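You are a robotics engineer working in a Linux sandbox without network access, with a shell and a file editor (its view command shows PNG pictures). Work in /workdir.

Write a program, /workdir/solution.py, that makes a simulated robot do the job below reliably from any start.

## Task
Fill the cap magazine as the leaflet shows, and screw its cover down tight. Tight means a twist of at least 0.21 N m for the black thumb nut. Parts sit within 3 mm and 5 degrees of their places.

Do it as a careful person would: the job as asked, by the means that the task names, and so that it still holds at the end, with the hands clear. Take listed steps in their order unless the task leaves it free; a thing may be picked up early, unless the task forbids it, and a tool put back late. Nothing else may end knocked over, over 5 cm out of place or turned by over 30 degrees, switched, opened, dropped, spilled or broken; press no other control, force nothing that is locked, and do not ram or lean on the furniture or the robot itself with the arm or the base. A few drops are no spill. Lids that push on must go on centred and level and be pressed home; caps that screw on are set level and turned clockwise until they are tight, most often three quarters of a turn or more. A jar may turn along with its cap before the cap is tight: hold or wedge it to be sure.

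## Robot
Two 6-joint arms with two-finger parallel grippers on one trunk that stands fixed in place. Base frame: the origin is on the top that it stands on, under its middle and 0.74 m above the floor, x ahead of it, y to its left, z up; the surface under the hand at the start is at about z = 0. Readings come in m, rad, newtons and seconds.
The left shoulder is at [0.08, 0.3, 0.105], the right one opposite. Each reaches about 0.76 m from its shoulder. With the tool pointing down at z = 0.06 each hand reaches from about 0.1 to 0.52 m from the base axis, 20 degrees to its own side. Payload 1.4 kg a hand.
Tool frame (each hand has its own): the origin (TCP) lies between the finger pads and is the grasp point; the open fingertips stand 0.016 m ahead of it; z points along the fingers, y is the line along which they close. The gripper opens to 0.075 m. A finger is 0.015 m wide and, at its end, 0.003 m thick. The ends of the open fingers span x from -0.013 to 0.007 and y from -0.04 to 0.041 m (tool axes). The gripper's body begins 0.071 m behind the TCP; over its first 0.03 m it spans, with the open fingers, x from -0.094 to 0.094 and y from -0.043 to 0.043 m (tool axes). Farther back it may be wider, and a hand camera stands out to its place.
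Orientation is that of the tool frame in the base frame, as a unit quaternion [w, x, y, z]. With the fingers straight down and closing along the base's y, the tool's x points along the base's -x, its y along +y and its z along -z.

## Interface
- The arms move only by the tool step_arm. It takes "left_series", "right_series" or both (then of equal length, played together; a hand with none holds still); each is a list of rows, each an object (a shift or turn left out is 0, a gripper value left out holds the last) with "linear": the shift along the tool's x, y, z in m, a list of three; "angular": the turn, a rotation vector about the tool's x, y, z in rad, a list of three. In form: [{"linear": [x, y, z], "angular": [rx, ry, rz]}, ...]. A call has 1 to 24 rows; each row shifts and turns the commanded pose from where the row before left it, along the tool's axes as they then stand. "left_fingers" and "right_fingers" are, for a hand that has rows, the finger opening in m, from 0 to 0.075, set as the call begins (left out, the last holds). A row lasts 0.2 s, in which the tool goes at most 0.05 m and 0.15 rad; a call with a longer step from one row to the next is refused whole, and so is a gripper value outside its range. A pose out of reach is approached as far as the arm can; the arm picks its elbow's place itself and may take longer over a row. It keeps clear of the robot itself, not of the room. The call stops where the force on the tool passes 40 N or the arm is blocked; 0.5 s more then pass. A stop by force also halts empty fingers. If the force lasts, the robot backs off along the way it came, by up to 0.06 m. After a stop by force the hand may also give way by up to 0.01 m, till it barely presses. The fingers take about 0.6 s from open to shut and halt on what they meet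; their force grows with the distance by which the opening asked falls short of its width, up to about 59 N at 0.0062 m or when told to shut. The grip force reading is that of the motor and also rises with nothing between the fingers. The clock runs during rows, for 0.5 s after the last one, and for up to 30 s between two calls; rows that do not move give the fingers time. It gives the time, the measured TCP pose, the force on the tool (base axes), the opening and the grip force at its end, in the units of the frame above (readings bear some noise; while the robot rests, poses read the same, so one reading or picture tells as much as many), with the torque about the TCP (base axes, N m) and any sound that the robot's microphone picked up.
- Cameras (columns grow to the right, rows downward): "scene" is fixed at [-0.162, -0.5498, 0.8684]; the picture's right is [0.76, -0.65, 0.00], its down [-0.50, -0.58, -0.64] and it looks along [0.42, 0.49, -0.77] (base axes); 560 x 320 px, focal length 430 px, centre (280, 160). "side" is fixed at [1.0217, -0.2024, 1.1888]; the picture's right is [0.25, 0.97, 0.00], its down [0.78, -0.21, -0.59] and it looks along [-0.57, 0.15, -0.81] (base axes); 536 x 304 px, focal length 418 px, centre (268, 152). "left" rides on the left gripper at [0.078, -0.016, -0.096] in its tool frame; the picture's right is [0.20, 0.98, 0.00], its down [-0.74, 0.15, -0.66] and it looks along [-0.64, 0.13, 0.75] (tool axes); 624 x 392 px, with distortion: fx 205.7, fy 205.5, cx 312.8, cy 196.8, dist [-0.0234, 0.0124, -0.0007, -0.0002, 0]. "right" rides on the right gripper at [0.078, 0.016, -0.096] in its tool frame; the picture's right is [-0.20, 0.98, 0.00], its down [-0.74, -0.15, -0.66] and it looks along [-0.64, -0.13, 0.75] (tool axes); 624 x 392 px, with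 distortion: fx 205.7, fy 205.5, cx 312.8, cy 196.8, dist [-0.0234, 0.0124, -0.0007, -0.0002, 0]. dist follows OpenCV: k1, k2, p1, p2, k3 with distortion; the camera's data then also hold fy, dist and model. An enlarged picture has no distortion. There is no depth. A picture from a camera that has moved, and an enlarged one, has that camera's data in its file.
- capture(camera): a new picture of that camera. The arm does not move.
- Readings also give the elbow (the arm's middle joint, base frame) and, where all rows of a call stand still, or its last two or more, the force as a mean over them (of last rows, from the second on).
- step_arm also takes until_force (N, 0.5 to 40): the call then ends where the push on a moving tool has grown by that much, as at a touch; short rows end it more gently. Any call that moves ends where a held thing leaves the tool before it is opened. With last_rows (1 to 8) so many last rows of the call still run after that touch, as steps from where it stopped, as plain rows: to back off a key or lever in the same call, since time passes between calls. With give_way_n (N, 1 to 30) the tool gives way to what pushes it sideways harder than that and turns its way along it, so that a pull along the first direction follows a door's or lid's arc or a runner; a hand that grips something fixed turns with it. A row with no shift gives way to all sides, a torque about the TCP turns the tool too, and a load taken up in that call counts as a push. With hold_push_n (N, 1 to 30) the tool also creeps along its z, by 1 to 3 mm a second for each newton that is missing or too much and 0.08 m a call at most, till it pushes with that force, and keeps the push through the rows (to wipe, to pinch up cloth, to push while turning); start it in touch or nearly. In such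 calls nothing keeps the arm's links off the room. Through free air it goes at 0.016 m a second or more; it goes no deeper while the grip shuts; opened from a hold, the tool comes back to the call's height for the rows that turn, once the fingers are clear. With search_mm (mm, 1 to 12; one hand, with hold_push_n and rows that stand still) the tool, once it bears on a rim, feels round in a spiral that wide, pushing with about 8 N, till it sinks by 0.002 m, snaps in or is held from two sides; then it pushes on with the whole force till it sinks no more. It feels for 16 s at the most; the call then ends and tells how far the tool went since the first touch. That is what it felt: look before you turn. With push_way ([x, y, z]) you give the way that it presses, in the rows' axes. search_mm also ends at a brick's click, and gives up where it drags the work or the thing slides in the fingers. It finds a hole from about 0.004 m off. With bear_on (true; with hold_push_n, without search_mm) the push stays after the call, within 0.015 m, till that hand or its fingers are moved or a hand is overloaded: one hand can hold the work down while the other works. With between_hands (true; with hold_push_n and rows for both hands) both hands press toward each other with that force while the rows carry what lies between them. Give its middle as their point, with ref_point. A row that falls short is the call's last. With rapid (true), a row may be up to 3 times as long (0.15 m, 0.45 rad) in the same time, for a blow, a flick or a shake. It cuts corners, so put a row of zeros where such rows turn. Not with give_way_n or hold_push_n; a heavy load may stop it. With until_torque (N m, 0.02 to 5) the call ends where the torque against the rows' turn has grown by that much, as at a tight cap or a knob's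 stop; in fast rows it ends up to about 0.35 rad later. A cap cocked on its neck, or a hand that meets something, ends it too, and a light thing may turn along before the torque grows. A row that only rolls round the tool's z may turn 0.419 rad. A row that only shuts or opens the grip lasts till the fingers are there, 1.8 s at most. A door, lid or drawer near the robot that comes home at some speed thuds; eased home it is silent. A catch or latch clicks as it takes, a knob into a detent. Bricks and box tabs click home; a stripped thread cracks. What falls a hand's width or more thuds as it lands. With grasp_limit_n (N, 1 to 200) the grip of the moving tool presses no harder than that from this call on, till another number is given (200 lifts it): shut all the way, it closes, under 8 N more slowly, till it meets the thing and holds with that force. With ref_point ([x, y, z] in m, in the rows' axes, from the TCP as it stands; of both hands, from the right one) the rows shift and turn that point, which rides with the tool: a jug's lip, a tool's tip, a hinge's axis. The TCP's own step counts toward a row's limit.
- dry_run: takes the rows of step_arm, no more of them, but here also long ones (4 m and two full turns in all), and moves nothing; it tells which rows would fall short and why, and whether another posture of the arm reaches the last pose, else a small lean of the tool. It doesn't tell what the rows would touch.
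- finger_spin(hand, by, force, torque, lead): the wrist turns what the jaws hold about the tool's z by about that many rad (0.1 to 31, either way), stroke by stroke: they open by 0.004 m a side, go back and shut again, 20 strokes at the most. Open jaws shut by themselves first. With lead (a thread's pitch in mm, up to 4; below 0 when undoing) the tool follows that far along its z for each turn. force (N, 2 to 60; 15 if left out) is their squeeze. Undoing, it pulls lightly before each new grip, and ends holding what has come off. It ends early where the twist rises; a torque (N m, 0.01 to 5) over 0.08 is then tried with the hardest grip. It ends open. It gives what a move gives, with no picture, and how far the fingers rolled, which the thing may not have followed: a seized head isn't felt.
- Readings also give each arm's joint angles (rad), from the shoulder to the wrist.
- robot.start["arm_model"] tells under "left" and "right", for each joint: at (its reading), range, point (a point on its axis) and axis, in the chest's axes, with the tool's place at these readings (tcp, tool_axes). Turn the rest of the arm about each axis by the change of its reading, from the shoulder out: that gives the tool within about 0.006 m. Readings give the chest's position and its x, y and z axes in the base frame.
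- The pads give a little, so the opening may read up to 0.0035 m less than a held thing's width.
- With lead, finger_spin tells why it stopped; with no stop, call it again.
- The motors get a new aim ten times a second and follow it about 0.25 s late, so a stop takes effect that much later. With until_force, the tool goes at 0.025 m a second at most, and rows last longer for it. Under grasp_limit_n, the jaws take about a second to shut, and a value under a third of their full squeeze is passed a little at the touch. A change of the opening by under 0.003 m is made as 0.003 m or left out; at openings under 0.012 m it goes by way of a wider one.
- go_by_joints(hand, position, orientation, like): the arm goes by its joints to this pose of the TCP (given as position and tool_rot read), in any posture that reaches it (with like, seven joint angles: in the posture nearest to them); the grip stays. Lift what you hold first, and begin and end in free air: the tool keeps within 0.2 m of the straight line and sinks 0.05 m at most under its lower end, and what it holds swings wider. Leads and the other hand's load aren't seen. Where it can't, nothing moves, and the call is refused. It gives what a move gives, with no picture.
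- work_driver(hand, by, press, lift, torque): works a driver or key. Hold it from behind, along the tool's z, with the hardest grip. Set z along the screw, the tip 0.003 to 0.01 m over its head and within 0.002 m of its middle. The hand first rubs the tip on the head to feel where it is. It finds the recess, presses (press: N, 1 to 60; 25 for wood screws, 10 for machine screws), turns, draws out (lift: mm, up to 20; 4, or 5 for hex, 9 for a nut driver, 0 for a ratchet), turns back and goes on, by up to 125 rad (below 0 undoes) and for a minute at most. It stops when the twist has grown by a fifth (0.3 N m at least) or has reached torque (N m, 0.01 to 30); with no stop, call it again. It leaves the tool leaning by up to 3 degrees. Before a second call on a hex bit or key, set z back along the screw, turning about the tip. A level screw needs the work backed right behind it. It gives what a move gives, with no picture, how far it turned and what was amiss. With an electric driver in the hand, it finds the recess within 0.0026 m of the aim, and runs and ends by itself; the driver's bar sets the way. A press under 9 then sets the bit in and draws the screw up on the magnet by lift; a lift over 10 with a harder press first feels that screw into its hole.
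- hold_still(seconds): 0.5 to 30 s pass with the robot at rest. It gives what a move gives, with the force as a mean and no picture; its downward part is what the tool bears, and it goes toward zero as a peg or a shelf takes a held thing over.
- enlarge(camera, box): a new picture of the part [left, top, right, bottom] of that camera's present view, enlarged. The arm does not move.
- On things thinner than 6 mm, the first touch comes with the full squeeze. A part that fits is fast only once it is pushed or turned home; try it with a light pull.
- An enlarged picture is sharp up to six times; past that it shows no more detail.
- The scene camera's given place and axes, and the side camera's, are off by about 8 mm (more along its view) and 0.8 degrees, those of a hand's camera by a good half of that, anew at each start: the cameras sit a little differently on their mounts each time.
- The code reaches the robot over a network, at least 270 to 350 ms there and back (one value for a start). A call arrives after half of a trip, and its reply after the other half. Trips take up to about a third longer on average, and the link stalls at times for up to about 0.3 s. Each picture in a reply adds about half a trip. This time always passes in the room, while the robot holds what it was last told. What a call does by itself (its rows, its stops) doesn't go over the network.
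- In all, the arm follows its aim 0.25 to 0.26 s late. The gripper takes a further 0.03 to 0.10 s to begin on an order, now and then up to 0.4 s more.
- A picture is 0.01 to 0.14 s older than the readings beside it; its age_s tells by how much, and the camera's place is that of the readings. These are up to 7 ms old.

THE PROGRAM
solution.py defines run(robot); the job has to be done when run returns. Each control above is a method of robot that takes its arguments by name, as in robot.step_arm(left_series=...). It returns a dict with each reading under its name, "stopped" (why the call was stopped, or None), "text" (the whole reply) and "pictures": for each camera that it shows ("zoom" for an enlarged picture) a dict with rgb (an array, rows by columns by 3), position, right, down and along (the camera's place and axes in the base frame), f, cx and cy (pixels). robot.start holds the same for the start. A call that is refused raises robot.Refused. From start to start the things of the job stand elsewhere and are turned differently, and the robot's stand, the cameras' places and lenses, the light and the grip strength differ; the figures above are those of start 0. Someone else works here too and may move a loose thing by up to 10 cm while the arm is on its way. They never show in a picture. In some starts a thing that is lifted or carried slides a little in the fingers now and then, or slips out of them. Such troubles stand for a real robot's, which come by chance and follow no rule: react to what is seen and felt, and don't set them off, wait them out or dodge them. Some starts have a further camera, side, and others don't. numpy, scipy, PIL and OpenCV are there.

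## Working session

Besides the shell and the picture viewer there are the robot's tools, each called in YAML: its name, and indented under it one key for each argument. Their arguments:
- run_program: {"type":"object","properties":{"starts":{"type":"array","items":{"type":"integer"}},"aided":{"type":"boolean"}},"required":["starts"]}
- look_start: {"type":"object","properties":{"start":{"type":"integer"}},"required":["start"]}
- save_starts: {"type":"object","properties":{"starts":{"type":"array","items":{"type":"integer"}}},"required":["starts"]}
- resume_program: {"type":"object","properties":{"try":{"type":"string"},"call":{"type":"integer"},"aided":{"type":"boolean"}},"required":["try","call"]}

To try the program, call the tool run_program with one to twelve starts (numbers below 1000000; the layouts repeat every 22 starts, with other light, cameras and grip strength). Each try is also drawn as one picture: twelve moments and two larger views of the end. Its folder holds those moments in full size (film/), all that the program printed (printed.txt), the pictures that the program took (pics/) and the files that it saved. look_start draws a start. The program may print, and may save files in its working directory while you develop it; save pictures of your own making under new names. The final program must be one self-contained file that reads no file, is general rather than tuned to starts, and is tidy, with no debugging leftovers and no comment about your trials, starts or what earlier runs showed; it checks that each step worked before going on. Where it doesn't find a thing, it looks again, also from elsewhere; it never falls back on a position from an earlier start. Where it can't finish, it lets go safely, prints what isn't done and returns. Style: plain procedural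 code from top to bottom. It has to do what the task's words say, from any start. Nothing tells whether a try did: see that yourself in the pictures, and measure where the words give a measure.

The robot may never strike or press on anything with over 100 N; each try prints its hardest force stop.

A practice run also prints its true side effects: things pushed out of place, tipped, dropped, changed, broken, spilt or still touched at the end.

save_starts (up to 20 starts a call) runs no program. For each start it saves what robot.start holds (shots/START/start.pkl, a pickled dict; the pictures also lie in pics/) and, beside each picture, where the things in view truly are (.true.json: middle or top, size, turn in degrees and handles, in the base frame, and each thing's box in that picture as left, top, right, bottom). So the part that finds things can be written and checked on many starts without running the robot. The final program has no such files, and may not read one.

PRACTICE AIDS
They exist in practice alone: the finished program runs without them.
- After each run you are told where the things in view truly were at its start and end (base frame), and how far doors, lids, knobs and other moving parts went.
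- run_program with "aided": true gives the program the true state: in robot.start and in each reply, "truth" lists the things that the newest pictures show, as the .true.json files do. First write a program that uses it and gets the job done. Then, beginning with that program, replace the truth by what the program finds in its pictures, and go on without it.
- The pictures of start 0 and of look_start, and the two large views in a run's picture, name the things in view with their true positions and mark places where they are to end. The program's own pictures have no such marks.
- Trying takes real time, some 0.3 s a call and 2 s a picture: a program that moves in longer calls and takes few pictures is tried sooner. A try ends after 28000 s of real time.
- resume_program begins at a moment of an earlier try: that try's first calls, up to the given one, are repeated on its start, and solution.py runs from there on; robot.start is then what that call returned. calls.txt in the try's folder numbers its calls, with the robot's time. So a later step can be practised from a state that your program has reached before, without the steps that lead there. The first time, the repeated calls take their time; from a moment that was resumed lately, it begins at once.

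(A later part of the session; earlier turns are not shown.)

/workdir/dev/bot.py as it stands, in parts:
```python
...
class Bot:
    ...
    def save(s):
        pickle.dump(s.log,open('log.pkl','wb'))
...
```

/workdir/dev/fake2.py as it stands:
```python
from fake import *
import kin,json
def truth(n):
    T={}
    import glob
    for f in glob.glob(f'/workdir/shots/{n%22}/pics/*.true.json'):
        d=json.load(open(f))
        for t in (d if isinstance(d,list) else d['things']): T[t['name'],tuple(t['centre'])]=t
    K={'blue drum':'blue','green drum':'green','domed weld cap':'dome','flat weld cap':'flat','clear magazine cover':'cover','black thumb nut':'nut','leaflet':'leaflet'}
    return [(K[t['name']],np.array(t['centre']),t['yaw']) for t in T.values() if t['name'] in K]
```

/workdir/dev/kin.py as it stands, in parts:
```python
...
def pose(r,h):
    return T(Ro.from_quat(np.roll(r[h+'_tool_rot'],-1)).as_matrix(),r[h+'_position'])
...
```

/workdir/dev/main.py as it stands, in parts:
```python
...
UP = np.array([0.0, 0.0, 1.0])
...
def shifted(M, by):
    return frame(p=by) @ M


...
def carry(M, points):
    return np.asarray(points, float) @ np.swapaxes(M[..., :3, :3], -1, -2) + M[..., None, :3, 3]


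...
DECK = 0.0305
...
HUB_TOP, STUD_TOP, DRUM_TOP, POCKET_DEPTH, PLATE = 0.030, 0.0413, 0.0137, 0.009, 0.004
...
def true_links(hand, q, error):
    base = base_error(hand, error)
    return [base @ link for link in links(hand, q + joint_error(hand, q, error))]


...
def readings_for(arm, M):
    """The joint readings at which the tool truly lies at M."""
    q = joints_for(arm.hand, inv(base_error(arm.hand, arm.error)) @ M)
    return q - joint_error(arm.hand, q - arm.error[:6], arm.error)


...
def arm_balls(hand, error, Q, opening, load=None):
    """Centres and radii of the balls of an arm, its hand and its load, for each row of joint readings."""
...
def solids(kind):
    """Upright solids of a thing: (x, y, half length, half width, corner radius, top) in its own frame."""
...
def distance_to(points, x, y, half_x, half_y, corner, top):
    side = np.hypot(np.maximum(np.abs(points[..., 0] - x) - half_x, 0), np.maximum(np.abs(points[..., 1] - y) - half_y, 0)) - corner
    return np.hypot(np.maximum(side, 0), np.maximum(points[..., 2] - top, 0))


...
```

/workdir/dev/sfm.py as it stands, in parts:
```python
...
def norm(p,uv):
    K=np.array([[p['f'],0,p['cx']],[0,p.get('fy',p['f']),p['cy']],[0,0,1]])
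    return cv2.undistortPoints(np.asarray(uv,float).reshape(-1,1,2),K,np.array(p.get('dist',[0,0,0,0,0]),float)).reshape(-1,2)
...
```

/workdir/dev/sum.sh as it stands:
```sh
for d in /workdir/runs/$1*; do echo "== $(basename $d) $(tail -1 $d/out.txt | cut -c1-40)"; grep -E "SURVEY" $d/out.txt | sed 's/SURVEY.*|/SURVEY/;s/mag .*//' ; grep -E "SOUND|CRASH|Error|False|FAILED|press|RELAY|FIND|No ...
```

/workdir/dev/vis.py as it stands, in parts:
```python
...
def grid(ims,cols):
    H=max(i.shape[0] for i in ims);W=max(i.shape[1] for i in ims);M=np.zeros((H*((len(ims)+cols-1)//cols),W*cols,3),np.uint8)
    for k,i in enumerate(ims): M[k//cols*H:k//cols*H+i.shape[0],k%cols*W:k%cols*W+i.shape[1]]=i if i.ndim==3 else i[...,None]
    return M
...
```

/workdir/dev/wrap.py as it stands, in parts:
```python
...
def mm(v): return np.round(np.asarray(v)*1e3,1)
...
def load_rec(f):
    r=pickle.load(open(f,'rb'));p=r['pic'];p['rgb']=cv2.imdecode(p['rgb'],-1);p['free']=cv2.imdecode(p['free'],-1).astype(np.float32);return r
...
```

run_program:
  starts: [14,18,12,7,11,1,3,21]

```text
start 14: the program ran to its end; ended at 1262 s after 1017 calls; force stops 0; side effects: none; picture: runs/027_start14/film.png
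truly, at the start (base frame, m): blue drum middle [0.561, 0.397, 0.015], turned -99.0 degrees; domed weld cap middle [0.319, 0.511, 0.011], turned -120.0 degrees; domed weld cap middle [0.267, 0.371, 0.011], turned 141.0 degrees; domed weld cap middle [0.148, 0.168, 0.011], turned -73.0 degrees; domed weld cap middle [0.169, 0.231, 0.011], turned -118.0 degrees; domed weld cap middle [0.118, 0.403, 0.011], turned -63.0 degrees; green drum middle [0.316, -0.328, 0.015], turned -3.0 degrees; flat weld cap middle [0.141, -0.016, 0.011], turned 80.0 degrees; flat weld cap middle [0.241, -0.114, 0.011], turned -122.0 degrees; flat weld cap middle [0.1, 0.031, 0.011], turned 142.0 degrees; flat weld cap middle [0.377, -0.242, 0.011], turned -159.0 degrees; flat weld cap middle [0.498, -0.183, 0.011], turned 4.0 degrees; clear magazine cover middle [0.441, 0.115, 0.013], turned -88.0 degrees; black thumb nut middle [0.223, 0.006, 0.008], turned -6.0 degrees; black thumb nut middle [0.52, -0.258, 0.008], turned 178.0 degrees; leaflet middle [0.641, 0.063, 0.133], turned -91.0 degrees
truly, at the end (base frame, m): blue drum middle [0.3, 0.162, 0.045], turned -162.0 degrees; domed weld cap middle [0.29, 0.194, 0.046], turned 143.0 degrees; domed weld cap middle [0.29, 0.129, 0.046], turned 55.0 degrees; domed weld cap middle [0.328, 0.141, 0.046], turned -62.0 degrees; domed weld cap middle [0.328, 0.182, 0.046], turned -125.0 degrees; domed weld cap middle [0.266, 0.162, 0.046], turned -88.0 degrees; green drum middle [0.3, 0.038, 0.045], turned 53.0 degrees; flat weld cap middle [0.29, 0.07, 0.046], turned -96.0 degrees; flat weld cap middle [0.328, 0.057, 0.046], turned -140.0 degrees; flat weld cap middle [0.266, 0.038, 0.046], turned -122.0 degrees; flat weld cap middle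 [0.289, 0.006, 0.046], turned 35.0 degrees; clear magazine cover middle [0.301, 0.1, 0.074], turned -90.0 degrees; black thumb nut middle [0.223, 0.006, 0.008], turned -6.0 degrees; black thumb nut middle [0.3, 0.038, 0.072], turned -59.0 degrees
Not done, still to be put in place: thumb nut

start 18: the program ran to its end; ended at 1325 s after 912 calls; force stops 0; side effects: none; picture: runs/027_start18/film.png
truly, at the start (base frame, m): blue drum middle [0.227, -0.064, 0.015], turned -35.0 degrees; domed weld cap middle [0.176, -0.259, 0.011], turned -135.0 degrees; domed weld cap middle [0.532, 0.023, 0.011], turned -160.0 degrees; domed weld cap middle [0.473, -0.168, 0.011], turned -112.0 degrees; green drum middle [0.129, -0.543, 0.015], turned -112.0 degrees; flat weld cap middle [0.198, -0.375, 0.011], turned -107.0 degrees; flat weld cap middle [0.217, -0.317, 0.011], turned -130.0 degrees; flat weld cap middle [0.48, -0.654, 0.011], turned -23.0 degrees; flat weld cap middle [0.068, -0.661, 0.011], turned -109.0 degrees; flat weld cap middle [0.229, -0.549, 0.011], turned -108.0 degrees; clear magazine cover middle [0.428, -0.321, 0.013], turned -95.0 degrees; black thumb nut middle [0.305, -0.723, 0.008], turned 173.0 degrees; black thumb nut middle [0.351, -0.653, 0.008], turned 148.0 degrees; leaflet middle [0.648, -0.326, 0.133], turned -93.0 degrees
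truly, at the end (base frame, m): blue drum middle [0.3, -0.238, 0.045], turned -91.0 degrees; domed weld cap middle [0.291, -0.205, 0.046], turned -101.0 degrees; domed weld cap middle [0.267, -0.237, 0.046], turned -155.0 degrees; domed weld cap middle [0.289, -0.27, 0.046], turned 144.0 degrees; domed weld cap middle [0.328, -0.219, 0.046], turned -28.0 degrees; domed weld cap middle [0.328, -0.259, 0.046], turned -131.0 degrees; green drum middle [0.3, -0.362, 0.045], turned -90.0 degrees; flat weld cap middle [0.29, -0.394, 0.046], turned -75.0 degrees; flat weld cap middle [0.328, -0.343, 0.046], turned -105.0 degrees; flat weld cap middle [0.29, -0.33, 0.046], turned 10.0 degrees; flat weld cap middle [0.328, -0.382, 0.046], turned -31.0 degrees; flat weld cap middle [0.266, -0.363, 0.046], turned -69.0 degrees; clear magazine cover middle [0.301, -0.3, 0.074], turned -90.0 degrees; black thumb nut middle [0.3, -0.362, 0.072], turned 170.0 degrees; black thumb nut middle [0.3, -0.238, 0.072], turned -101.0 degrees
truly, parts that move: gate bolt slides from 0 (shut) to 50 (open) mm: 0 at the start, 0 to 0 on the way, 0 at the end
The magazine is filled and its cover is screwed down tight.

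start 12: the program ran to its end; ended at 482 s after 485 calls; force stops 0; side effects: none; picture: runs/027_start12/film.png
truly, at the start (base frame, m): blue drum middle [0.353, 0.371, 0.015], turned -70.0 degrees; domed weld cap middle [0.136, -0.115, 0.011], turned 97.0 degrees; domed weld cap middle [0.124, -0.054, 0.011], turned -5.0 degrees; domed weld cap middle [0.211, 0.179, 0.011], turned -170.0 degrees; domed weld cap middle [0.437, 0.098, 0.011], turned -155.0 degrees; green drum middle [0.01, -0.114, 0.015], turned 7.0 degrees; flat weld cap middle [0.177, -0.275, 0.011], turned 40.0 degrees; flat weld cap middle [0.263, -0.394, 0.011], turned -35.0 degrees; flat weld cap middle [0.438, -0.258, 0.011], turned 82.0 degrees; flat weld cap middle [0.484, -0.273, 0.011], turned 92.0 degrees; flat weld cap middle [0.207, -0.345, 0.011], turned -20.0 degrees; clear magazine cover middle [0.392, -0.05, 0.013], turned -100.0 degrees; black thumb nut middle [0.176, -0.415, 0.008], turned -167.0 degrees; black thumb nut middle [0.248, -0.264, 0.008], turned -95.0 degrees; leaflet middle [0.594, -0.003, 0.133], turned -86.0 degrees
truly, at the end (base frame, m): blue drum middle [0.372, 0.302, 0.02], turned -90.0 degrees; domed weld cap middle [0.136, -0.115, 0.011], turned 97.0 degrees; domed weld cap middle [0.124, -0.054, 0.011], turned -5.0 degrees; domed weld cap middle [0.211, 0.179, 0.011], turned -170.0 degrees; domed weld cap middle [0.437, 0.098, 0.011], turned -155.0 degrees; green drum middle [0.01, -0.114, 0.015], turned 7.0 degrees; flat weld cap middle [0.177, -0.275, 0.011], turned 40.0 degrees; flat weld cap middle [0.263, -0.394, 0.011], turned -35.0 degrees; flat weld cap middle [0.438, -0.258, 0.011], turned 82.0 degrees;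 flat weld cap middle [0.484, -0.273, 0.011], turned 92.0 degrees; flat weld cap middle [0.207, -0.345, 0.011], turned -20.0 degrees; clear magazine cover middle [0.392, -0.05, 0.013], turned -100.0 degrees; black thumb nut middle [0.176, -0.415, 0.008], turned -167.0 degrees; black thumb nut middle [0.248, -0.264, 0.008], turned -95.0 degrees
Not done, still to be put in place: blue drum, green drum, domed cap, domed cap, domed cap, domed cap, domed cap, flat cap, flat cap, flat cap, flat cap, flat cap, cover, thumb nut, thumb nut

start 7: the program ran to its end; ended at 1488 s after 1079 calls; force stops 0; side effects: none; picture: runs/027_start7/film.png
truly, at the start (base frame, m): blue drum middle [0.217, 0.452, 0.015], turned 96.0 degrees; domed weld cap middle [0.145, 0.324, 0.011], turned -42.0 degrees; domed weld cap middle [0.526, 0.321, 0.011], turned 128.0 degrees; domed weld cap middle [0.457, 0.487, 0.011], turned 114.0 degrees; domed weld cap middle [0.074, 0.143, 0.011], turned 68.0 degrees; domed weld cap middle [0.322, 0.298, 0.011], turned 1.0 degrees; green drum middle [0.258, -0.134, 0.015], turned -97.0 degrees; flat weld cap middle [0.151, -0.183, 0.011], turned 101.0 degrees; flat weld cap middle [0.358, -0.257, 0.011], turned -34.0 degrees; flat weld cap middle [0.317, -0.333, 0.011], turned -112.0 degrees; flat weld cap middle [0.512, -0.051, 0.011], turned 167.0 degrees; flat weld cap middle [0.414, -0.049, 0.011], turned -124.0 degrees; clear magazine cover middle [0.449, 0.098, 0.013], turned -91.0 degrees; black thumb nut middle [0.139, 0.011, 0.008], turned -97.0 degrees; black thumb nut middle [0.152, -0.278, 0.008], turned -130.0 degrees; leaflet middle [0.648, 0.075, 0.133], turned -88.0 degrees
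truly, at the end (base frame, m): blue drum middle [0.3, 0.162, 0.045], turned 54.0 degrees; domed weld cap middle [0.267, 0.162, 0.046], turned 160.0 degrees; domed weld cap middle [0.328, 0.142, 0.046], turned 77.0 degrees; domed weld cap middle [0.29, 0.194, 0.046], turned 59.0 degrees; green drum middle [0.3, 0.038, 0.045], turned -90.0 degrees; flat weld cap middle [0.267, 0.037, 0.046], turned 127.0 degrees; flat weld cap middle [0.328, 0.018, 0.046], turned 11.0 degrees; flat weld cap middle [0.29, 0.07, 0.046], turned -33.0 degrees; flat weld cap middle [0.328, 0.058, 0.046], turned -167.0 degrees; flat weld cap middle [0.29, 0.005, 0.046], turned -140.0 degrees; clear magazine cover middle [0.301, 0.099, 0.074], turned -90.0 degrees; black thumb nut middle [0.3, 0.162, 0.072], turned 12.0 degrees; black thumb nut middle [0.3, 0.038, 0.072], turned -30.0 degrees
The magazine is filled and its cover is screwed down tight.

start 11: the program ran to its end; ended at 1235 s after 862 calls; force stops 0; side effects: none; picture: runs/027_start11/film.png
truly, at the start (base frame, m): blue drum middle [0.289, 0.302, 0.015], turned 119.0 degrees; domed weld cap middle [0.062, 0.072, 0.011], turned 151.0 degrees; domed weld cap middle [0.202, 0.204, 0.011], turned 124.0 degrees; domed weld cap middle [0.547, 0.364, 0.011], turned 167.0 degrees; domed weld cap middle [0.17, 0.121, 0.011], turned -8.0 degrees; domed weld cap middle [0.179, -0.053, 0.011], turned -122.0 degrees; green drum middle [0.265, -0.23, 0.015], turned -90.0 degrees; flat weld cap middle [0.167, -0.128, 0.011], turned 148.0 degrees; flat weld cap middle [0.17, -0.195, 0.011], turned 95.0 degrees; flat weld cap middle [0.467, -0.134, 0.011], turned 72.0 degrees; flat weld cap middle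 [0.225, -0.134, 0.011], turned -67.0 degrees; flat weld cap middle [0.169, -0.244, 0.011], turned -90.0 degrees; clear magazine cover middle [0.434, 0.024, 0.013], turned -82.0 degrees; black thumb nut middle [0.172, 0.014, 0.008], turned -97.0 degrees; black thumb nut middle [0.337, -0.382, 0.008], turned 25.0 degrees; leaflet middle [0.619, -0.047, 0.133], turned -89.0 degrees
truly, at the end (base frame, m): blue drum middle [0.3, 0.062, 0.045], turned 54.0 degrees; domed weld cap middle [0.328, 0.082, 0.046], turned 168.0 degrees; domed weld cap middle [0.328, 0.042, 0.046], turned 90.0 degrees; domed weld cap middle [0.266, 0.061, 0.046], turned 113.0 degrees; domed weld cap middle [0.29, 0.03, 0.046], turned -24.0 degrees; domed weld cap middle [0.29, 0.094, 0.046], turned -109.0 degrees; green drum middle [0.3, -0.062, 0.045], turned -90.0 degrees; flat weld cap middle [0.328, -0.042, 0.046], turned 132.0 degrees; flat weld cap middle [0.29, -0.029, 0.046], turned 140.0 degrees; flat weld cap middle [0.29, -0.094, 0.046], turned 105.0 degrees; flat weld cap middle [0.328, -0.082, 0.046], turned -103.0 degrees; flat weld cap middle [0.267, -0.062, 0.046], turned -66.0 degrees; clear magazine cover middle [0.3, 0.001, 0.074], turned -90.0 degrees; black thumb nut middle [0.3, -0.062, 0.072], turned -44.0 degrees; black thumb nut middle [0.3, 0.062, 0.072], turned 165.0 degrees
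The magazine is filled and its cover is screwed down tight.

start 1: the program ran to its end; ended at 1685 s after 1182 calls; force stops 0; side effects: none; picture: runs/027_start1/film.png
truly, at the start (base frame, m): blue drum middle [0.181, 0.193, 0.015], turned -162.0 degrees; domed weld cap middle [0.225, 0.299, 0.011], turned 21.0 degrees; domed weld cap middle [0.586, 0.302, 0.011], turned -163.0 degrees; domed weld cap middle [0.152, 0.088, 0.011], turned -30.0 degrees; domed weld cap middle [0.511, 0.207, 0.011], turned -179.0 degrees; domed weld cap middle [0.506, 0.338, 0.011], turned 121.0 degrees; green drum middle [0.218, -0.239, 0.015], turned -87.0 degrees; flat weld cap middle [0.297, -0.279, 0.011], turned 109.0 degrees; flat weld cap middle [0.149, -0.026, 0.011], turned -82.0 degrees; flat weld cap middle [0.382, -0.434, 0.011], turned -132.0 degrees; flat weld cap middle [0.447, -0.35, 0.011], turned 72.0 degrees; flat weld cap middle [0.1, 0.006, 0.011], turned -159.0 degrees; clear magazine cover middle [0.464, 0.017, 0.013], turned -82.0 degrees; black thumb nut middle [0.227, -0.371, 0.008], turned -93.0 degrees; black thumb nut middle [0.311, -0.374, 0.008], turned 63.0 degrees; leaflet middle [0.654, 0.0, 0.133], turned -92.0 degrees
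truly, at the end (base frame, m): blue drum middle [0.3, 0.062, 0.045], turned -160.0 degrees; domed weld cap middle [0.288, 0.095, 0.046], turned -3.0 degrees; domed weld cap middle [0.266, 0.061, 0.046], turned 157.0 degrees; domed weld cap middle [0.29, 0.029, 0.046], turned -33.0 degrees; domed weld cap middle [0.326, 0.083, 0.046], turned -170.0 degrees; domed weld cap middle [0.328, 0.043, 0.046], turned 70.0 degrees; green drum middle [0.3, -0.062, 0.045], turned -17.0 degrees; flat weld cap middle [0.328, -0.081, 0.046], turned 161.0 degrees; flat weld cap middle [0.327, -0.041, 0.046], turned -105.0 degrees; flat weld cap middle [0.289, -0.029, 0.046], turned -53.0 degrees; flat weld cap middle [0.29, -0.094, 0.046], turned 129.0 degrees; flat weld cap middle [0.266, -0.062, 0.046], turned 112.0 degrees; clear magazine cover middle [0.3, 0.001, 0.074], turned -89.0 degrees; black thumb nut middle [0.198, -0.06, 0.008], turned 89.0 degrees; black thumb nut middle [0.3, 0.062, 0.072], turned -101.0 degrees
Not done, still to be put in place: thumb nut

start 3: the program ran to its end; ended at 1103 s after 823 calls; force stops 0; side effects: none; picture: runs/027_start3/film.png
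truly, at the start (base frame, m): blue drum middle [0.238, -0.026, 0.015], turned -143.0 degrees; domed weld cap middle [0.559, 0.03, 0.011], turned -52.0 degrees; domed weld cap middle [0.494, -0.028, 0.011], turned -66.0 degrees; domed weld cap middle [0.495, -0.145, 0.011], turned 8.0 degrees; domed weld cap middle [0.434, 0.076, 0.011], turned -165.0 degrees; domed weld cap middle [0.11, -0.149, 0.011], turned -157.0 degrees; green drum middle [0.13, -0.44, 0.015], turned 29.0 degrees; flat weld cap middle [0.095, -0.679, 0.011], turned 47.0 degrees; flat weld cap middle [0.326, -0.603, 0.011], turned 111.0 degrees; flat weld cap middle [0.144, -0.631, 0.011], turned -28.0 degrees; flat weld cap middle [0.429, -0.676, 0.011], turned -86.0 degrees; flat weld cap middle [0.257, -0.601, 0.011], turned -117.0 degrees; clear magazine cover middle [0.428, -0.321, 0.013], turned -91.0 degrees; black thumb nut middle [0.283, -0.487, 0.008], turned -14.0 degrees; black thumb nut middle [0.261, -0.725, 0.008], turned -27.0 degrees; leaflet middle [0.641, -0.249, 0.133], turned -96.0 degrees
truly, at the end (base frame, m): blue drum middle [0.3, -0.238, 0.045], turned -162.0 degrees; domed weld cap middle [0.289, -0.206, 0.046], turned -87.0 degrees; domed weld cap middle [0.266, -0.238, 0.046], turned -85.0 degrees; domed weld cap middle [0.327, -0.258, 0.046], turned -4.0 degrees; domed weld cap middle [0.328, -0.218, 0.046], turned 171.0 degrees; domed weld cap middle [0.29, -0.27, 0.046], turned 74.0 degrees; green drum middle [0.3, -0.362, 0.045], turned 126.0 degrees; flat weld cap middle [0.289, -0.395, 0.046], turned 76.0 degrees; flat weld cap middle [0.266, -0.363, 0.046], turned 139.0 degrees; flat weld cap middle [0.29, -0.331, 0.046], turned 87.0 degrees; flat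 weld cap middle [0.328, -0.383, 0.046], turned -59.0 degrees; flat weld cap middle [0.328, -0.343, 0.046], turned -58.0 degrees; clear magazine cover middle [0.3, -0.301, 0.074], turned -90.0 degrees; black thumb nut middle [0.3, -0.238, 0.072], turned 111.0 degrees; black thumb nut middle [0.3, -0.362, 0.072], turned 91.0 degrees
The magazine is filled and its cover is screwed down tight.

start 21: the program ran to its end; ended at 1226 s after 898 calls; force stops 0; side effects: none; picture: runs/027_start21/film.png
truly, at the start (base frame, m): blue drum middle [0.216, 0.351, 0.015], turned -29.0 degrees; domed weld cap middle [0.229, 0.225, 0.011], turned -68.0 degrees; domed weld cap middle [0.503, 0.163, 0.011], turned -116.0 degrees; domed weld cap middle [0.37, 0.399, 0.011], turned -77.0 degrees; domed weld cap middle [0.434, 0.141, 0.011], turned 89.0 degrees; domed weld cap middle [0.255, 0.17, 0.011], turned -138.0 degrees; green drum middle [0.179, -0.166, 0.015], turned -81.0 degrees; flat weld cap middle [0.168, 0.023, 0.011], turned -78.0 degrees; flat weld cap middle [0.366, -0.361, 0.011], turned -12.0 degrees; flat weld cap middle [0.326, -0.255, 0.011], turned 108.0 degrees; flat weld cap middle [0.237, -0.265, 0.011], turned 114.0 degrees; flat weld cap middle [0.145, -0.373, 0.011], turned 92.0 degrees; clear magazine cover middle [0.453, -0.018, 0.013], turned -93.0 degrees; black thumb nut middle [0.291, -0.311, 0.008], turned -108.0 degrees; black thumb nut middle [0.177, -0.282, 0.008], turned -116.0 degrees; leaflet middle [0.65, -0.019, 0.133], turned -93.0 degrees
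truly, at the end (base frame, m): blue drum middle [0.3, 0.062, 0.045], turned -90.0 degrees; domed weld cap middle [0.29, 0.03, 0.046], turned -117.0 degrees; domed weld cap middle [0.327, 0.042, 0.046], turned -136.0 degrees; domed weld cap middle [0.328, 0.082, 0.046], turned -101.0 degrees; domed weld cap middle [0.289, 0.095, 0.046], turned 58.0 degrees; domed weld cap middle [0.265, 0.063, 0.046], turned -113.0 degrees; green drum middle [0.3, -0.062, 0.045], turned -89.0 degrees; flat weld cap middle [0.328, -0.081, 0.046], turned -130.0 degrees; flat weld cap middle [0.266, -0.061, 0.046], turned 25.0 degrees; flat weld cap middle [0.289, -0.029, 0.046], turned 156.0 degrees; flat weld cap middle [0.327, -0.041, 0.046], turned 162.0 degrees; flat weld cap middle [0.29, -0.094, 0.046], turned -113.0 degrees; clear magazine cover middle [0.301, 0.0, 0.074], turned -90.0 degrees; black thumb nut middle [0.3, 0.062, 0.072], turned 67.0 degrees; black thumb nut middle [0.3, -0.062, 0.072], turned 23.0 degrees
The magazine is filled and its cover is screwed down tight.
```

```bash
cd /workdir && bash dev/sum.sh 027 150 22
```

```text
== 027_start1 [1181 1679] CHECKPOINT fail 1181
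[253 234] SURVEY {} 
[412 452] push_home False [-0.1 -0.4 4.4 -0.4 4.4 1.4] F [1.4, -1.5, 9.7]
[429 487] press (8,) {'search_mm': 4} F [-2.0, 2.7, 2.7]
[436 511] press (14,) {'search_mm': 4} F [-2.6, 2.3, -1.1]
[441 533] press (22,) {'search_mm': 4} F [-0.6, 2.4, 1.8]
[442 534] push_home False [ -0.9 -0. 4.9 -47.6 -51.6 0.1] F [-0.2, 0.1, 11.1]
[462 572] press (8,) {'search_mm': 4} F [-2.8, 3.7, 0.7]
[468 595] press (14,) {'search_mm': 4} F [-2.5, 1.2, 1.0]
[474 618] press (22,) {'search_mm': 4} F [-1.6, 1.4, 2.4]
[475 619] push_home False [ -1. 1. 5.3 -43.9 -37.3 -4.9] F [-0.3, -1.0, 8.2]
[498 660] press (8,) {'search_mm': 4} F [-2.7, 0.9, 1.5]
[504 683] press (14,) {'search_mm': 4} F [-2.3, 2.3, 2.5]
[510 706] press (22,) {'search_mm': 4} F [-3.5, 2.4, -1.5]
[511 707] push_home False [ -1.3 0.3 4.8 -34.8 -46.9 -10.1] F [-0.5, 0.2, 7.8]
[525 726] FIND AGAIN dome [0.281 0.104 0.074] lacking False [([0.153, 0.089]), ([0.226, 0.301]), ([0.29 , 0.179])]
[659 887] push_home False [ 1.1 1.2 9.2 11.9 -10.2 -1.1] F [2.6, 2.3, 6.4]
[824 1084] push_home False [-0.2 -1.4 9.3 0.8 1.6 -5.2] F [0.4, 5.3, 8.0]
[841 1119] press (8,) {'search_mm': 4} F [-3.9, -6.1, 2.5]
[864 1151] line_up None
[876 1169] FIND AGAIN nut [ 0.306 -0.064 0.114] lacking False [([ 0.229, -0.373]), ([ 0.201, -0.058])]
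[891 1186] line_up None
[900 1200] FIND AGAIN nut [ 0.303 -0.06 0.112] lacking False [([ 0.229, -0.373]), ([ 0.201, -0.058])]
[917 1219] line_up None
== 027_start11 [860 1226] CHECKPOINT 15 860
[231 225] SURVEY {} 
[458 531] push_home False [ -0.1 0.6 9.5 17.7 -12.2 1.9] F [0.1, -1.1, 3.7]
[480 554] seen_in_seat False dome
[743 977] wind_up 0.35 idle 0.08
[856 1223] wind_up 0.39 idle 0.09
== 027_start12 [484 478] CHECKPOINT fail 484
[405 374] SURVEY {} 
[416 399] STOP step_arm stopped in row 6 (left hand): the held thing left the tool; the commanded pose is now the measured one
[416 399] travel FAILED left (([-0.987, 0.162, 1.627, 1.057, -0.064, -0.218]), None)
[416 399] line_up None
[419 402] FIND AGAIN blue [0.366 0.244 0.12 ] lacking False [([0.368, 0.309])]
[424 408] pick blue False open 40.0 left 0.68 16 [0.369 0.307]
[427 410] FIND AGAIN blue [0.366 0.301 0.058] lacking False [([0.371, 0.306])]
[434 418] pick blue False open 40.0 left 0.66 16 [0.371 0.305]
[437 421] FIND AGAIN blue [0.366 0.3 0.054] lacking False [([0.371, 0.306])]
[444 431] pick blue False open 40.0 left 0.66 16 [0.369 0.303]
[447 435] FIND AGAIN blue [0.365 0.302 0.058] lacking False [([0.37 , 0.306])]
[454 443] pick blue False open 40.0 left 0.65 16 [0.37 0.306]
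[457 446] FIND AGAIN blue [0.366 0.301 0.056] lacking False [([0.371, 0.307])]
[461 452] pick blue False open 40.0 left 0.64 16 [0.369 0.304]
[464 456] FIND AGAIN blue [0.365 0.304 0.058] lacking False [([0.37 , 0.308])]
[471 465] pick blue False open 40.0 left 0.58 16 [0.37 0.307]
[474 467] FIND AGAIN blue [0.365 0.301 0.054] lacking False [([0.368, 0.309])]
[481 476] pick blue False open 40.0 left 0.66 16 [0.368 0.308]
[484 478] FIND AGAIN blue [0.366 0.3 0.058] lacking False [([0.369, 0.308])]
[484 478] FIT blue False 0
== 027_start14 [1016 1256] CHECKPOINT fail 1016
[394 334] SURVEY {} 
[633 638] seen_in_seat False dome
[813 860] push_home False [ 0.7 -0.3 11.3 -14.4 -15.8 -2.1] F [-4.5, 1.3, 2.4]
[937 1108] wind_up 0.355 idle 0.07500000000000001
[945 1128] pick nut False open 44.6 left 0.43 8 [0.227 0.003]
[949 1134] FIND AGAIN nut [0.226 0. 0.06 ] lacking False [([0.229, 0.003])]
[951 1142] pick nut False open 45.2 left 0.33 0 [0.229 0.003]
[954 1148] FIND AGAIN nut [0.229 0.004 0.055] lacking False [([0.229, 0.003])]
[961 1159] pick nut False open 45.5 left 0.29 8 [0.228 0.003]
[968 1169] FIND AGAIN nut [0.226 0.002 0.041] lacking False [([0.227, 0.004])]
[975 1180] pick nut False open 45.2 left 0.27 8 [0.227 0.003]
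[979 1188] FIND AGAIN nut [0.225 0.002 0.04 ] lacking False [([0.228, 0.003])]
[986 1200] pick nut False open 45.5 left 0.25 8 [0.228 0.003]
[989 1206] FIND AGAIN nut [0.225 0.002 0.041] lacking False [([0.228, 0.003])]
[995 1216] pick nut False open 45.2 left 0.32 8 [0.227 0.003]
[1000 1224] FIND AGAIN nut [0.225 0.002 0.041] lacking False [([0.228, 0.003])]
[1002 1231] pick nut False open 45.2 left 0.29 0 [0.228 0.003]
[1006 1237] FIND AGAIN nut [0.228 0.004 0.056] lacking False [([0.229, 0.003])]
[1013 1250] pick nut False open 45.2 left 0.3 8 [0.227 0.003]
[1016 1256] FIND AGAIN nut [0.224 0.001 0.042] lacking False [([0.228, 0.003])]
[1016 1256] FIT nut False 14
== 027_start18 [910 1317] CHECKPOINT 15 910
[247 235] SURVEY {'cover': 1} 
[323 346] travel FAILED left (([-1.141, 1.055, 0.339, 1.257, -0.023, 0.11 ]), None)
[323 346] line_up None
[334 361] FIND AGAIN dome [0.527 0.036 0.051] lacking False [([0.288, 0.036]), ([0.231, 0.078]), ([ 0.184, -0.259]), ([ 0.484, -0.161]), ([0.475, 0.05
[534 625] settle FAILED [ 1.7 -0.4 -22.3 -1.6 -7.9 3.7]
[535 626] pick flat False open 32.3 right 0.61 8 [ 0.225 -0.315]
[535 626] FIND AGAIN flat [ 0.221 -0.312 0.082] lacking False [([ 0.225, -0.315]), ([ 0.207, -0.373]), ([ 0.241, -0.547]), ([ 0.082, -0.662])]
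[541 636] settle FAILED [-1.2 1.8 -7.3 2.7 10.5 5. ]
[542 638] pick flat False open 32.3 right 0.58 16 [ 0.225 -0.315]
[542 638] FIND AGAIN flat [ 0.221 -0.315 0.066] lacking False [([ 0.225, -0.315]), ([ 0.207, -0.373]), ([ 0.241, -0.547]), ([ 0.082, -0.662])]
[692 825] push_home False [ 1.6 -0.4 11.2 0. -11.7 -5.6] F [1.0, 0.2, 7.2]
[703 851] press (8,) {'search_mm': 4} F [0.3, 0.1, -0.5]
[792 1064] wind_up 0.36 idle 0.09
[906 1314] wind_up 0.3 idle 0.1
== 027_start21 [897 1220] CHECKPOINT 15 897
[247 210] SURVEY {} 
[488 513] travel FAILED right (([0.716, 0.203, 1.69 , 1.143, 0.054, 0.267]), None)
[488 513] line_up None
[499 530] FIND AGAIN flat [ 0.151 -0.368 0.06 ] lacking False [([0.163, 0.027]), ([ 0.241, -0.261]), ([ 0.33 , -0.248]), ([ 0.374, -0.352]), ([ 0.171,
[781 973] wind_up 0.38 idle 0.09
[785 976] RELAY nut [ 0.297 -0.307] (([ 0.17, -0.09]), (0.9998056831435815))
[804 1005] FIND AGAIN nut [ 0.17 -0.091 0.047] lacking False [([ 0.17 , -0.089])]
[893 1216] wind_up 0.375 idle 0.08499999999999999
== 027_start3 [821 1095] CHECKPOINT 15 821
[235 196] SURVEY {} 
[237 202] pick blue False open 39.9 right 0.81 8 [ 0.225 -0.03 ]
[240 205] FIND AGAIN blue [ 0.223 -0.032 0.067] lacking False [([ 0.196, -0.073])]
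[462 482] settle FAILED [ 0.6 2.9 -4.5 2.6 5.4 6.2]
[730 891] wind_up 0.335 idle 0.08499999999999999
[817 1092] wind_up 0.45 idle 0.08
== 027_start7 [1078 1481] CHECKPOINT 15 1078
[346 327] SURVEY {} 
[435 448] travel FAILED left (([-0.911, 0.04 , 1.962, 1.178, 0.27 , -1.605]), None)
[435 448] line_up None
[446 466] FIND AGAIN dome [0.161 0.324 0.059] lacking False [([0.089, 0.142]), ([0.338, 0.295]), ([0.474, 0.485]), ([0.543, 0.319]), ([0.174, 0.36 ])]
[898 1132] wind_up 0.32 idle 0.08
[902 1135] RELAY nut [ 0.165 -0.283] (([ 0.23, -0.12]), (0.7300862395879947))
[906 1145] settle FAILED [-0.4 1.2 -7.2 5. -4.4 -5.2]
[908 1146] settle FAILED [ 0.8 0.8 -23. 1.4 -4.9 -0.9]
[909 1148] pick nut False open 45.2 right 0.73 0 [ 0.166 -0.282]
[909 1148] FIND AGAIN nut [ 0.165 -0.282 0.043] lacking False [([ 0.166, -0.282])]
[909 1148] RELAY nut [ 0.166 -0.282] (([ 0.2 , -0.12]), (0.6271664349570462))
[912 1152] settle FAILED [ -1.1 0.6 -11.4 -1.6 7.6 -2.9]
[914 1153] settle FAILED [ -0.1 -0. -29.5 -1.9 5. -1.7]
[915 1155] pick nut False open 45.2 right 0.63 0 [ 0.166 -0.282]
[915 1155] FIND AGAIN nut [ 0.165 -0.282 0.081] lacking False [([ 0.166, -0.282])]
[915 1155] RELAY nut [ 0.166 -0.282] (([ 0.23, -0.12]), (0.5474883347441734))
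[942 1192] FIND AGAIN nut [ 0.229 -0.119 0.052] lacking False [([ 0.231, -0.118])]
[957 1220] line_up None
[967 1238] FIND AGAIN nut [0.313 0.034 0.106] lacking False [([0.201, 0.029])]
[979 1255] line_up None
[990 1274] FIND AGAIN nut [0.314 0.033 0.109] lacking False [([0.2 , 0.03])]
[1073 1477] wind_up 0.32 idle 0.1
```

```bash
cd /workdir && f(){ awk -v a=$2 -v b=$3 '{n=substr($1,2)+0} n>=a && n<=b' runs/027_start$1/out.txt | sed 's/np.float64//g;s/array//g;s/  */ /g'| cut -c1-${4:-190}; }; echo 1; f 1 395 413; f 1 855 865; echo 14; f 14 940 952; echo 12; f 12 419 427; echo 18; f 18 316 324; f 18 528 535 300; echo 7;  f 7 903 909 300; f 7 950 957
```

```text
1
[397 434] load dome ok=True share 0.98 p [ 0.9 -0.1 21.3] up [-0.26 0.026 -0.965] open 14.1
[397 434] pick dome True open 14.1 left 0.75 16 [0.514 0.21 ]
[399 438] match blue share 0.83 d [-0.2 -0.2 0.1 -1. -2.1 -0.1]
[400 438] load dome ok=True share 0.89 p [ 0.9 -0.1 21.4] up [-0.256 0.031 -0.966] open 14.1
[405 444] match blue share 0.80 d [ 0.8 0.7 -0.1 -3. -0.1 8.1]
[406 444] load dome ok=True share 1.00 p [ 1.4 -0. 20.5] up [-0.248 0.002 -0.969] open 14.1
[409 448] line_up [-0.1 -0. 12.5 -1.4 3. 1.3]
[412 452] steps [-0.8 1. 10.3] 0N [-0.2 -0.5 4.7] 3N [-0.1 -0.4 4.4] 10N
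[412 452] push_home False [-0.1 -0.4 4.4 -0.4 4.4 1.4] F [1.4, -1.5, 9.7]
[855 1137] match nut share 0.80 d [-0.3 0. 0.5 -1. 1.3 -0.5]
[860 1143] load nut ok=True share 0.82 p [-0.4 -0.2 21. ] up [-0.148 0.001 -0.989] open 28.9
[860 1143] pick nut True open 28.9 right 0.75 8 [ 0.314 -0.376]
[863 1151] match magazine share 0.65 d [-0.5 0.3 -0.2 1.5 0.8 4.5]
[864 1151] load nut ok=True share 0.93 p [-0.4 -0.2 21. ] up [-0.145 0.002 -0.989] open 28.9
[864 1151] line_up None
14
[940 1111] match magazine share 0.77 d [ 0.3 -0.5 -0.3 3.3 -3. 0.4]
[941 1111] match nut share 0.81 d [-0.2 0.1 0.2 -1.9 1.6 -3.4]
[941 1111] SEATED nut True
[941 1111] FIT nut True 14
[941 1111] CHECKPOINT 14 941
[945 1128] match nut share 0.52 d [-0.1 -0.8 0.3 3.1 -3.6 0.5]
[945 1128] pick nut False open 44.6 left 0.43 8 [0.227 0.003]
[948 1134] match nut share 0.82 d [-5.5 -0.8 -2.2 8. -4.7 -2.3]
[949 1134] match nut share 0.23 d [-2.6 -3.8 4.4 20.9 -9.8 -0.4]
[949 1134] FIND AGAIN nut [0.226 0. 0.06 ] lacking False [([0.229, 0.003])]
[951 1142] match nut share 0.31 d [ -1.4 -0.2 0.5 -13.4 -2.5 0.4]
[951 1142] pick nut False open 45.2 left 0.33 0 [0.229 0.003]
12
[419 402] match blue share 0.90 d [ 10.5 5.8 5.9 -107. -33.1 -628.5]
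[419 402] FIND AGAIN blue [0.366 0.244 0.12 ] lacking False [([0.368, 0.309])]
[421 405] match blue share 0.84 d [ 0.7 -9.4 5.6 -112.4 2.6 -3.5]
[424 408] match blue share 0.48 d [ -1. -0.7 0.6 -21.1 7.5 -13.1]
[424 408] pick blue False open 40.0 left 0.68 16 [0.369 0.307]
[427 410] match blue share 0.69 d [ 1.3 4.5 3.5 -87.9 -29.1 -628.4]
[427 410] FIND AGAIN blue [0.366 0.301 0.058] lacking False [([0.371, 0.306])]
18
[317 338] match dome share 0.96 d [-0.4 0.4 0. -1.7 6.5 -0. ]
[323 346] load dome ok=True share 0.89 p [ 6.5 0. 25.5] up [-0.444 -0.021 -0.896] open 14.2
[323 346] pick dome True open 14.2 left 0.44 29 [0.536 0.033]
[323 346] travel FAILED left (([-1.141, 1.055, 0.339, 1.257, -0.023, 0.11 ]), None)
[323 346] line_up None
[528 617] match flat share 0.97 d [ 0. 0. 0.5 1.1 0.6 -8.6]
[533 623] match flat share 0.96 d [ 0.3 0.5 -0.2 0.7 0.3 -8. ]
[534 625] REACH right hand out of reach, approached as far as the arm can row 1 (row 1: the arm would meet the robot's body; short by 0.007 m and 0.0 rad)
[534 625] settle FAILED [ 1.7 -0.4 -22.3 -1.6 -7.9 3.7]
[535 626] pick flat False open 32.3 right 0.61 8 [ 0.225 -0.315]
[535 626] FIND AGAIN flat [ 0.221 -0.312 0.082] lacking False [([ 0.225, -0.315]), ([ 0.207, -0.373]), ([ 0.241, -0.547]), ([ 0.082, -0.662])]
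7
[905 1143] match nut share 0.77 d [-0.1 1.9 0. 13.2 15.7 -0.3]
[906 1145] REACH right hand out of reach, approached as far as the arm can row 2 (row 2: the arm would meet the robot's body; short by 0.009 m and 0.0 rad)
[906 1145] settle FAILED [-0.4 1.2 -7.2 5. -4.4 -5.2]
[907 1145] match nut share 0.71 d [ 0. 0.3 0.1 6.3 0.9 -2.6]
[908 1146] REACH right hand out of reach, approached as far as the arm can row 1 (row 1: the arm would meet the robot's body; short by 0.004 m and 0.0 rad)
[908 1146] settle FAILED [ 0.8 0.8 -23. 1.4 -4.9 -0.9]
[909 1148] REACH right hand out of reach, approached as far as the arm can row 1 (row 1: the arm would meet the robot's body; short by 0.008 m and 0.0 rad)
[909 1148] pick nut False open 45.2 right 0.73 0 [ 0.166 -0.282]
[909 1148] FIND AGAIN nut [ 0.165 -0.282 0.043] lacking False [([ 0.166, -0.282])]
[909 1148] RELAY nut [ 0.166 -0.282] (([ 0.2 , -0.12]), (0.6271664349570462))
[954 1214] load nut ok=True share 0.87 p [ 0.8 0. 20.5] up [-0.142 0.002 -0.99 ] open 28.8
[954 1214] pick nut True open 28.8 left 0.4 8 [ 0.231 -0.121]
[956 1220] match magazine share 0.66 d [ 0.5 0.2 0.2 -7.3 11.8 0.3]
[957 1220] load nut ok=True share 0.96 p [ 0.9 0. 20.4] up [-0.137 0.003 -0.991] open 28.8
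[957 1220] line_up None
```

```bash
cd /workdir && cat dev/show.py; ls runs/027_start1/ov | awk '{n=substr($1,1,5)+0} (n>=395&&n<=425)||(n>=850&&n<=866)' | tr '\n' ' '; ls runs/027_start14/ov | awk '{n=substr($1,1,5)+0} (n>=940&&n<=962)' | tr '\n' ' '
```

```text
import sys,glob,cv2;sys.path.insert(0,'/workdir/dev');import vis
run=glob.glob(f'/workdir/runs/{sys.argv[1]}*')[0];want=set()
for a in sys.argv[2:]:
    lo,_,hi=a.partition('-');want|=set(range(int(lo),int(hi or lo)+1))
fs=[f for f in sorted(glob.glob(run+'/ov/*.jpg')) if int(f[-9:-4]) in want][-20:]
vis.save(vis.grid([cv2.imread(f)[...,::-1] for f in fs],4),'/tmp/m.png')
00397.jpg 00399.jpg 00400.jpg 00405.jpg 00406.jpg 00415.jpg 00416.jpg 00419.jpg 00420.jpg 00850.jpg 00855.jpg 00860.jpg 00863.jpg 00864.jpg 00866.jpg 00940.jpg 00941.jpg 00945.jpg 00948.jpg 00949.jpg 00951.jpg 00954.jpg 00956.jpg 00961.jpg 
```

```bash
cd /workdir && python3 - <<'E'
import sys,cv2;sys.path.insert(0,'dev');import vis
L=[(1,405),(1,406),(1,415),(1,416),(1,863),(7,956),(14,945),(14,951),(14,956),(14,961),(12,421),(12,424)]
vis.save(vis.grid([cv2.imread(f'runs/027_start{s}/ov/{n:05d}.jpg')[...,::-1] for s,n in L],4),'/tmp/m.png')
E
```

```text
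(no output)
```

View /tmp/m.png

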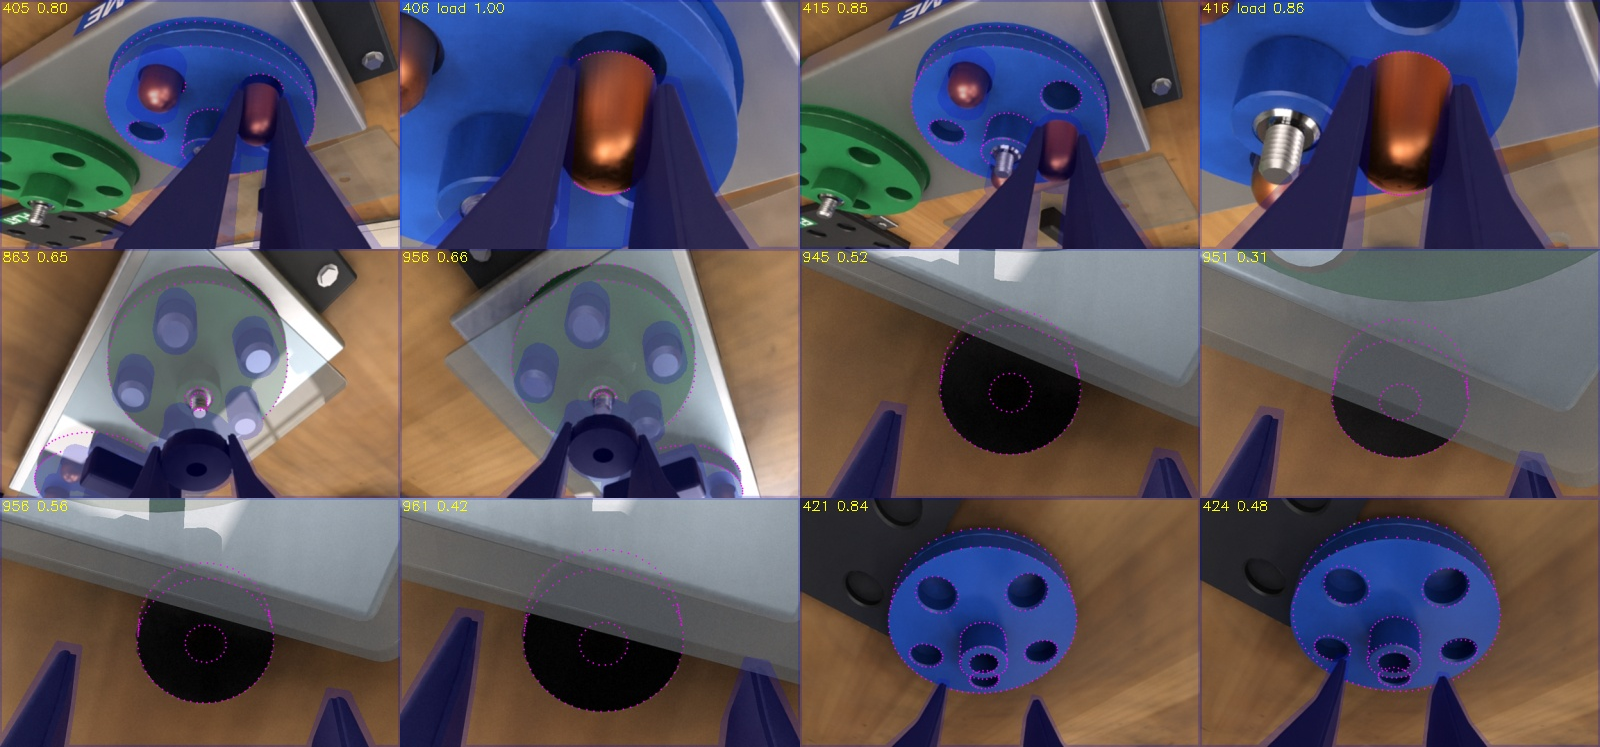

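```bash
cd /workdir && f(){ awk -v a=$2 -v b=$3 '{n=substr($1,2)+0} n>=a && n<=b' runs/$1/out.txt | sed 's/np.float64//g;s/array//g;s/  */ /g'| cut -c1-${4:-150}; }; f 027_start12 406 416; grep -l "left the tool" runs/*/out.txt; grep -B4 -m2 "left the tool" runs/024_start18/out.txt | sed 's/  */ /g' | cut -c1-150; echo; cat runs/0[12]*/out.txt | grep -E "load .* ok=" | awk '{k=$4; print k}' | sort | uniq -c
cat > /tmp/s.py <<'E'
import glob,re,numpy as np
for f in sorted(glob.glob('/workdir/runs/02[2-7]*/out.txt')):
    last=None;out=[]
    for l in open(f):
        m=re.search(r'\[(\d+) .*load (\w+) ok=(\w+) share ([\d.]+) p \[(.*?)\] up \[(.*?)\]',l)
        if 'SEATED' in l or 'SET DOWN' in l or 'push_home' in l or 'catch_' in l: last=None
        if m:
            p=np.array(m[5].split(),float);u=np.array(m[6].split(),float)
            if last is not None and last[0]==m[2] and (np.linalg.norm(p-last[1])>1.8 or np.linalg.norm(u-last[2])>.06): out.append(f'{m[1]}:{m[2]} {np.linalg.norm(p-last[1]):.1f}mm {np.degrees(np.linalg.norm(u-last[2])):.0f}d')
            if m[3]=='False': out.append(f'{m[1]}:{m[2]} LOST {m[4]}')
            last=(m[2],p,u)
    if out: print(f.split('/')[-2],out)
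E
python3 /tmp/s.py
```

```text
[408 389] match blue share 0.86 d [ 1.1 -1.3 -0.3 -2.1 4.3 -1.1]
[411 392] match blue share 0.87 d [-0.2 0.5 0.2 1. 3.2 4. ]
[415 397] load blue ok=True share 0.85 p [ 5. 0.2 34. ] up [-0.278 -0.001 -0.961] open 23.0
[415 397] pick blue True open 23.0 left 0.75 16 [0.35 0.37]
[416 399] STOP step_arm stopped in row 6 (left hand): the held thing left the tool; the commanded pose is now the measured one
[416 399] travel FAILED left (([-0.987, 0.162, 1.627, 1.057, -0.064, -0.218]), None)
[416 399] line_up None
runs/024_start18/out.txt
runs/027_start12/out.txt
[245 237] SURVEY common [9.7 2.1] blue 6/8; green 4/3; cover 4/4; dome 9/5; dome 254/4; dome 315/4; dome 3/4; flat 2/4; dome 4/4; flat 1/5; flat 3/2; 
[245 237] CHECKPOINT survey 245
[247 246] match blue share 0.89 d [-0.3 -0.4 0.4 -0.3 1.6 -1.5]
[252 251] match blue share 0.88 d [ 0.3 -0.3 0.2 -0.6 1.3 -0.5]
[258 260] STOP step_arm stopped in row 4 (right hand): the held thing left the tool; the commanded pose is now the measured one
--
[261 263] match blue share 0.89 d [ 9.5 2.9 0.8 -4.4 2.2 385.2]
[261 263] FIND AGAIN blue [ 0.23 -0.066 0.067] lacking False [array([ 0.234, -0.067])]
[263 267] match blue share 0.89 d [-0.6 1. 0.5 -1.1 1.7 4.9]
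[268 273] match blue share 0.88 d [-0.1 0. 0. -1.3 0.5 0.5]
[271 278] STOP step_arm stopped in row 4 (right hand): the held thing left the tool; the commanded pose is now the measured one

     65 blue
     60 cover
    288 dome
    266 flat
     66 green
    121 nut
022_start2 ['335:dome 2.3mm 1d']
022_start6 ['374:blue 2.9mm 2d']
027_start18 ['416:dome 5.9mm 1d', '682:cover 3.3mm 1d']
```

```bash
cd /workdir && cat > /tmp/c.py <<'E'
import sys;sys.path.insert(0,'/workdir/dev')
from wrap import *
job,n=pickle.load(open('/workdir/runs/027_start1/ck_4.pkl','rb'));print(n)
arm=job.arms[0]
r=load_rec('/workdir/runs/027_start1/rec/00406.pkl');q=r['pic']['q'];load=r['pose']
T=true_links('left',q,arm.error)[-1];print('q',q,'load',(T@load)[:3,3])
for t in job.things:
    if not t.loose: print(t.kind,t.pose[:3,3])
for h in (0.013,0.0044,0.0):
    M=shifted(T,(DECK+DRUM_TOP-POCKET_DEPTH+h-(T@load)[2,3])*UP);Q=readings_for(arm,M)[None]
    P,R=arm_balls('left',arm.error,Q,0.016)
    for t in job.things:
        if t.loose or t.kind=='leaflet': continue
        d=np.min([distance_to(carry(inv(t.pose),P[0]),*s) for s in solids(t.kind)],0)-R
        if d.min()<.012: print(h,t.kind,mm(d.min()),d.argmin(),mm(carry(inv(M),P[0])[d.argmin()]))
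E
OMP_NUM_THREADS=1 python3 /tmp/c.py; ls runs/027_start1/film | head -20; ls runs/027_start1/pics | sed -n '1,3p;250,253p'
```

```text
385
q [-0.755  0.076  1.956  0.853  0.045  0.008] load [0.29  0.097 0.048]
magazine [0.301 0.001 0.03 ]
leaflet [0.566 0.006 0.   ]
blue [0.301 0.063 0.03 ]
green [ 0.301 -0.061  0.03 ]
dome [0.267 0.064 0.035]
dome [0.329 0.043 0.035]
0.013 magazine 10.0 41 [-21.3  -9.8  -6.8]
0.013 blue 7.4 29 [ 5.1 -9.5 14. ]
0.0044 magazine 6.5 42 [-26.1  -9.9 -12.4]
0.0044 blue -1.2 29 [ 5.1 -9.5 14. ]
0.0 magazine 4.4 42 [-26.1  -9.9 -12.4]
0.0 blue -2.2 33 [  3.6 -10.5   9. ]
00_0s.png
01_46s.png
02_93s.png
03_147s.png
04_230s.png
05_363s.png
06_568s.png
07_739s.png
08_910s.png
09_1121s.png
10_1381s.png
11_1685s.png
000_left.json
000_left.png
000_right.json
1201_zoom.png
1203_zoom.json
1203_zoom.png
1204_zoom.json
```

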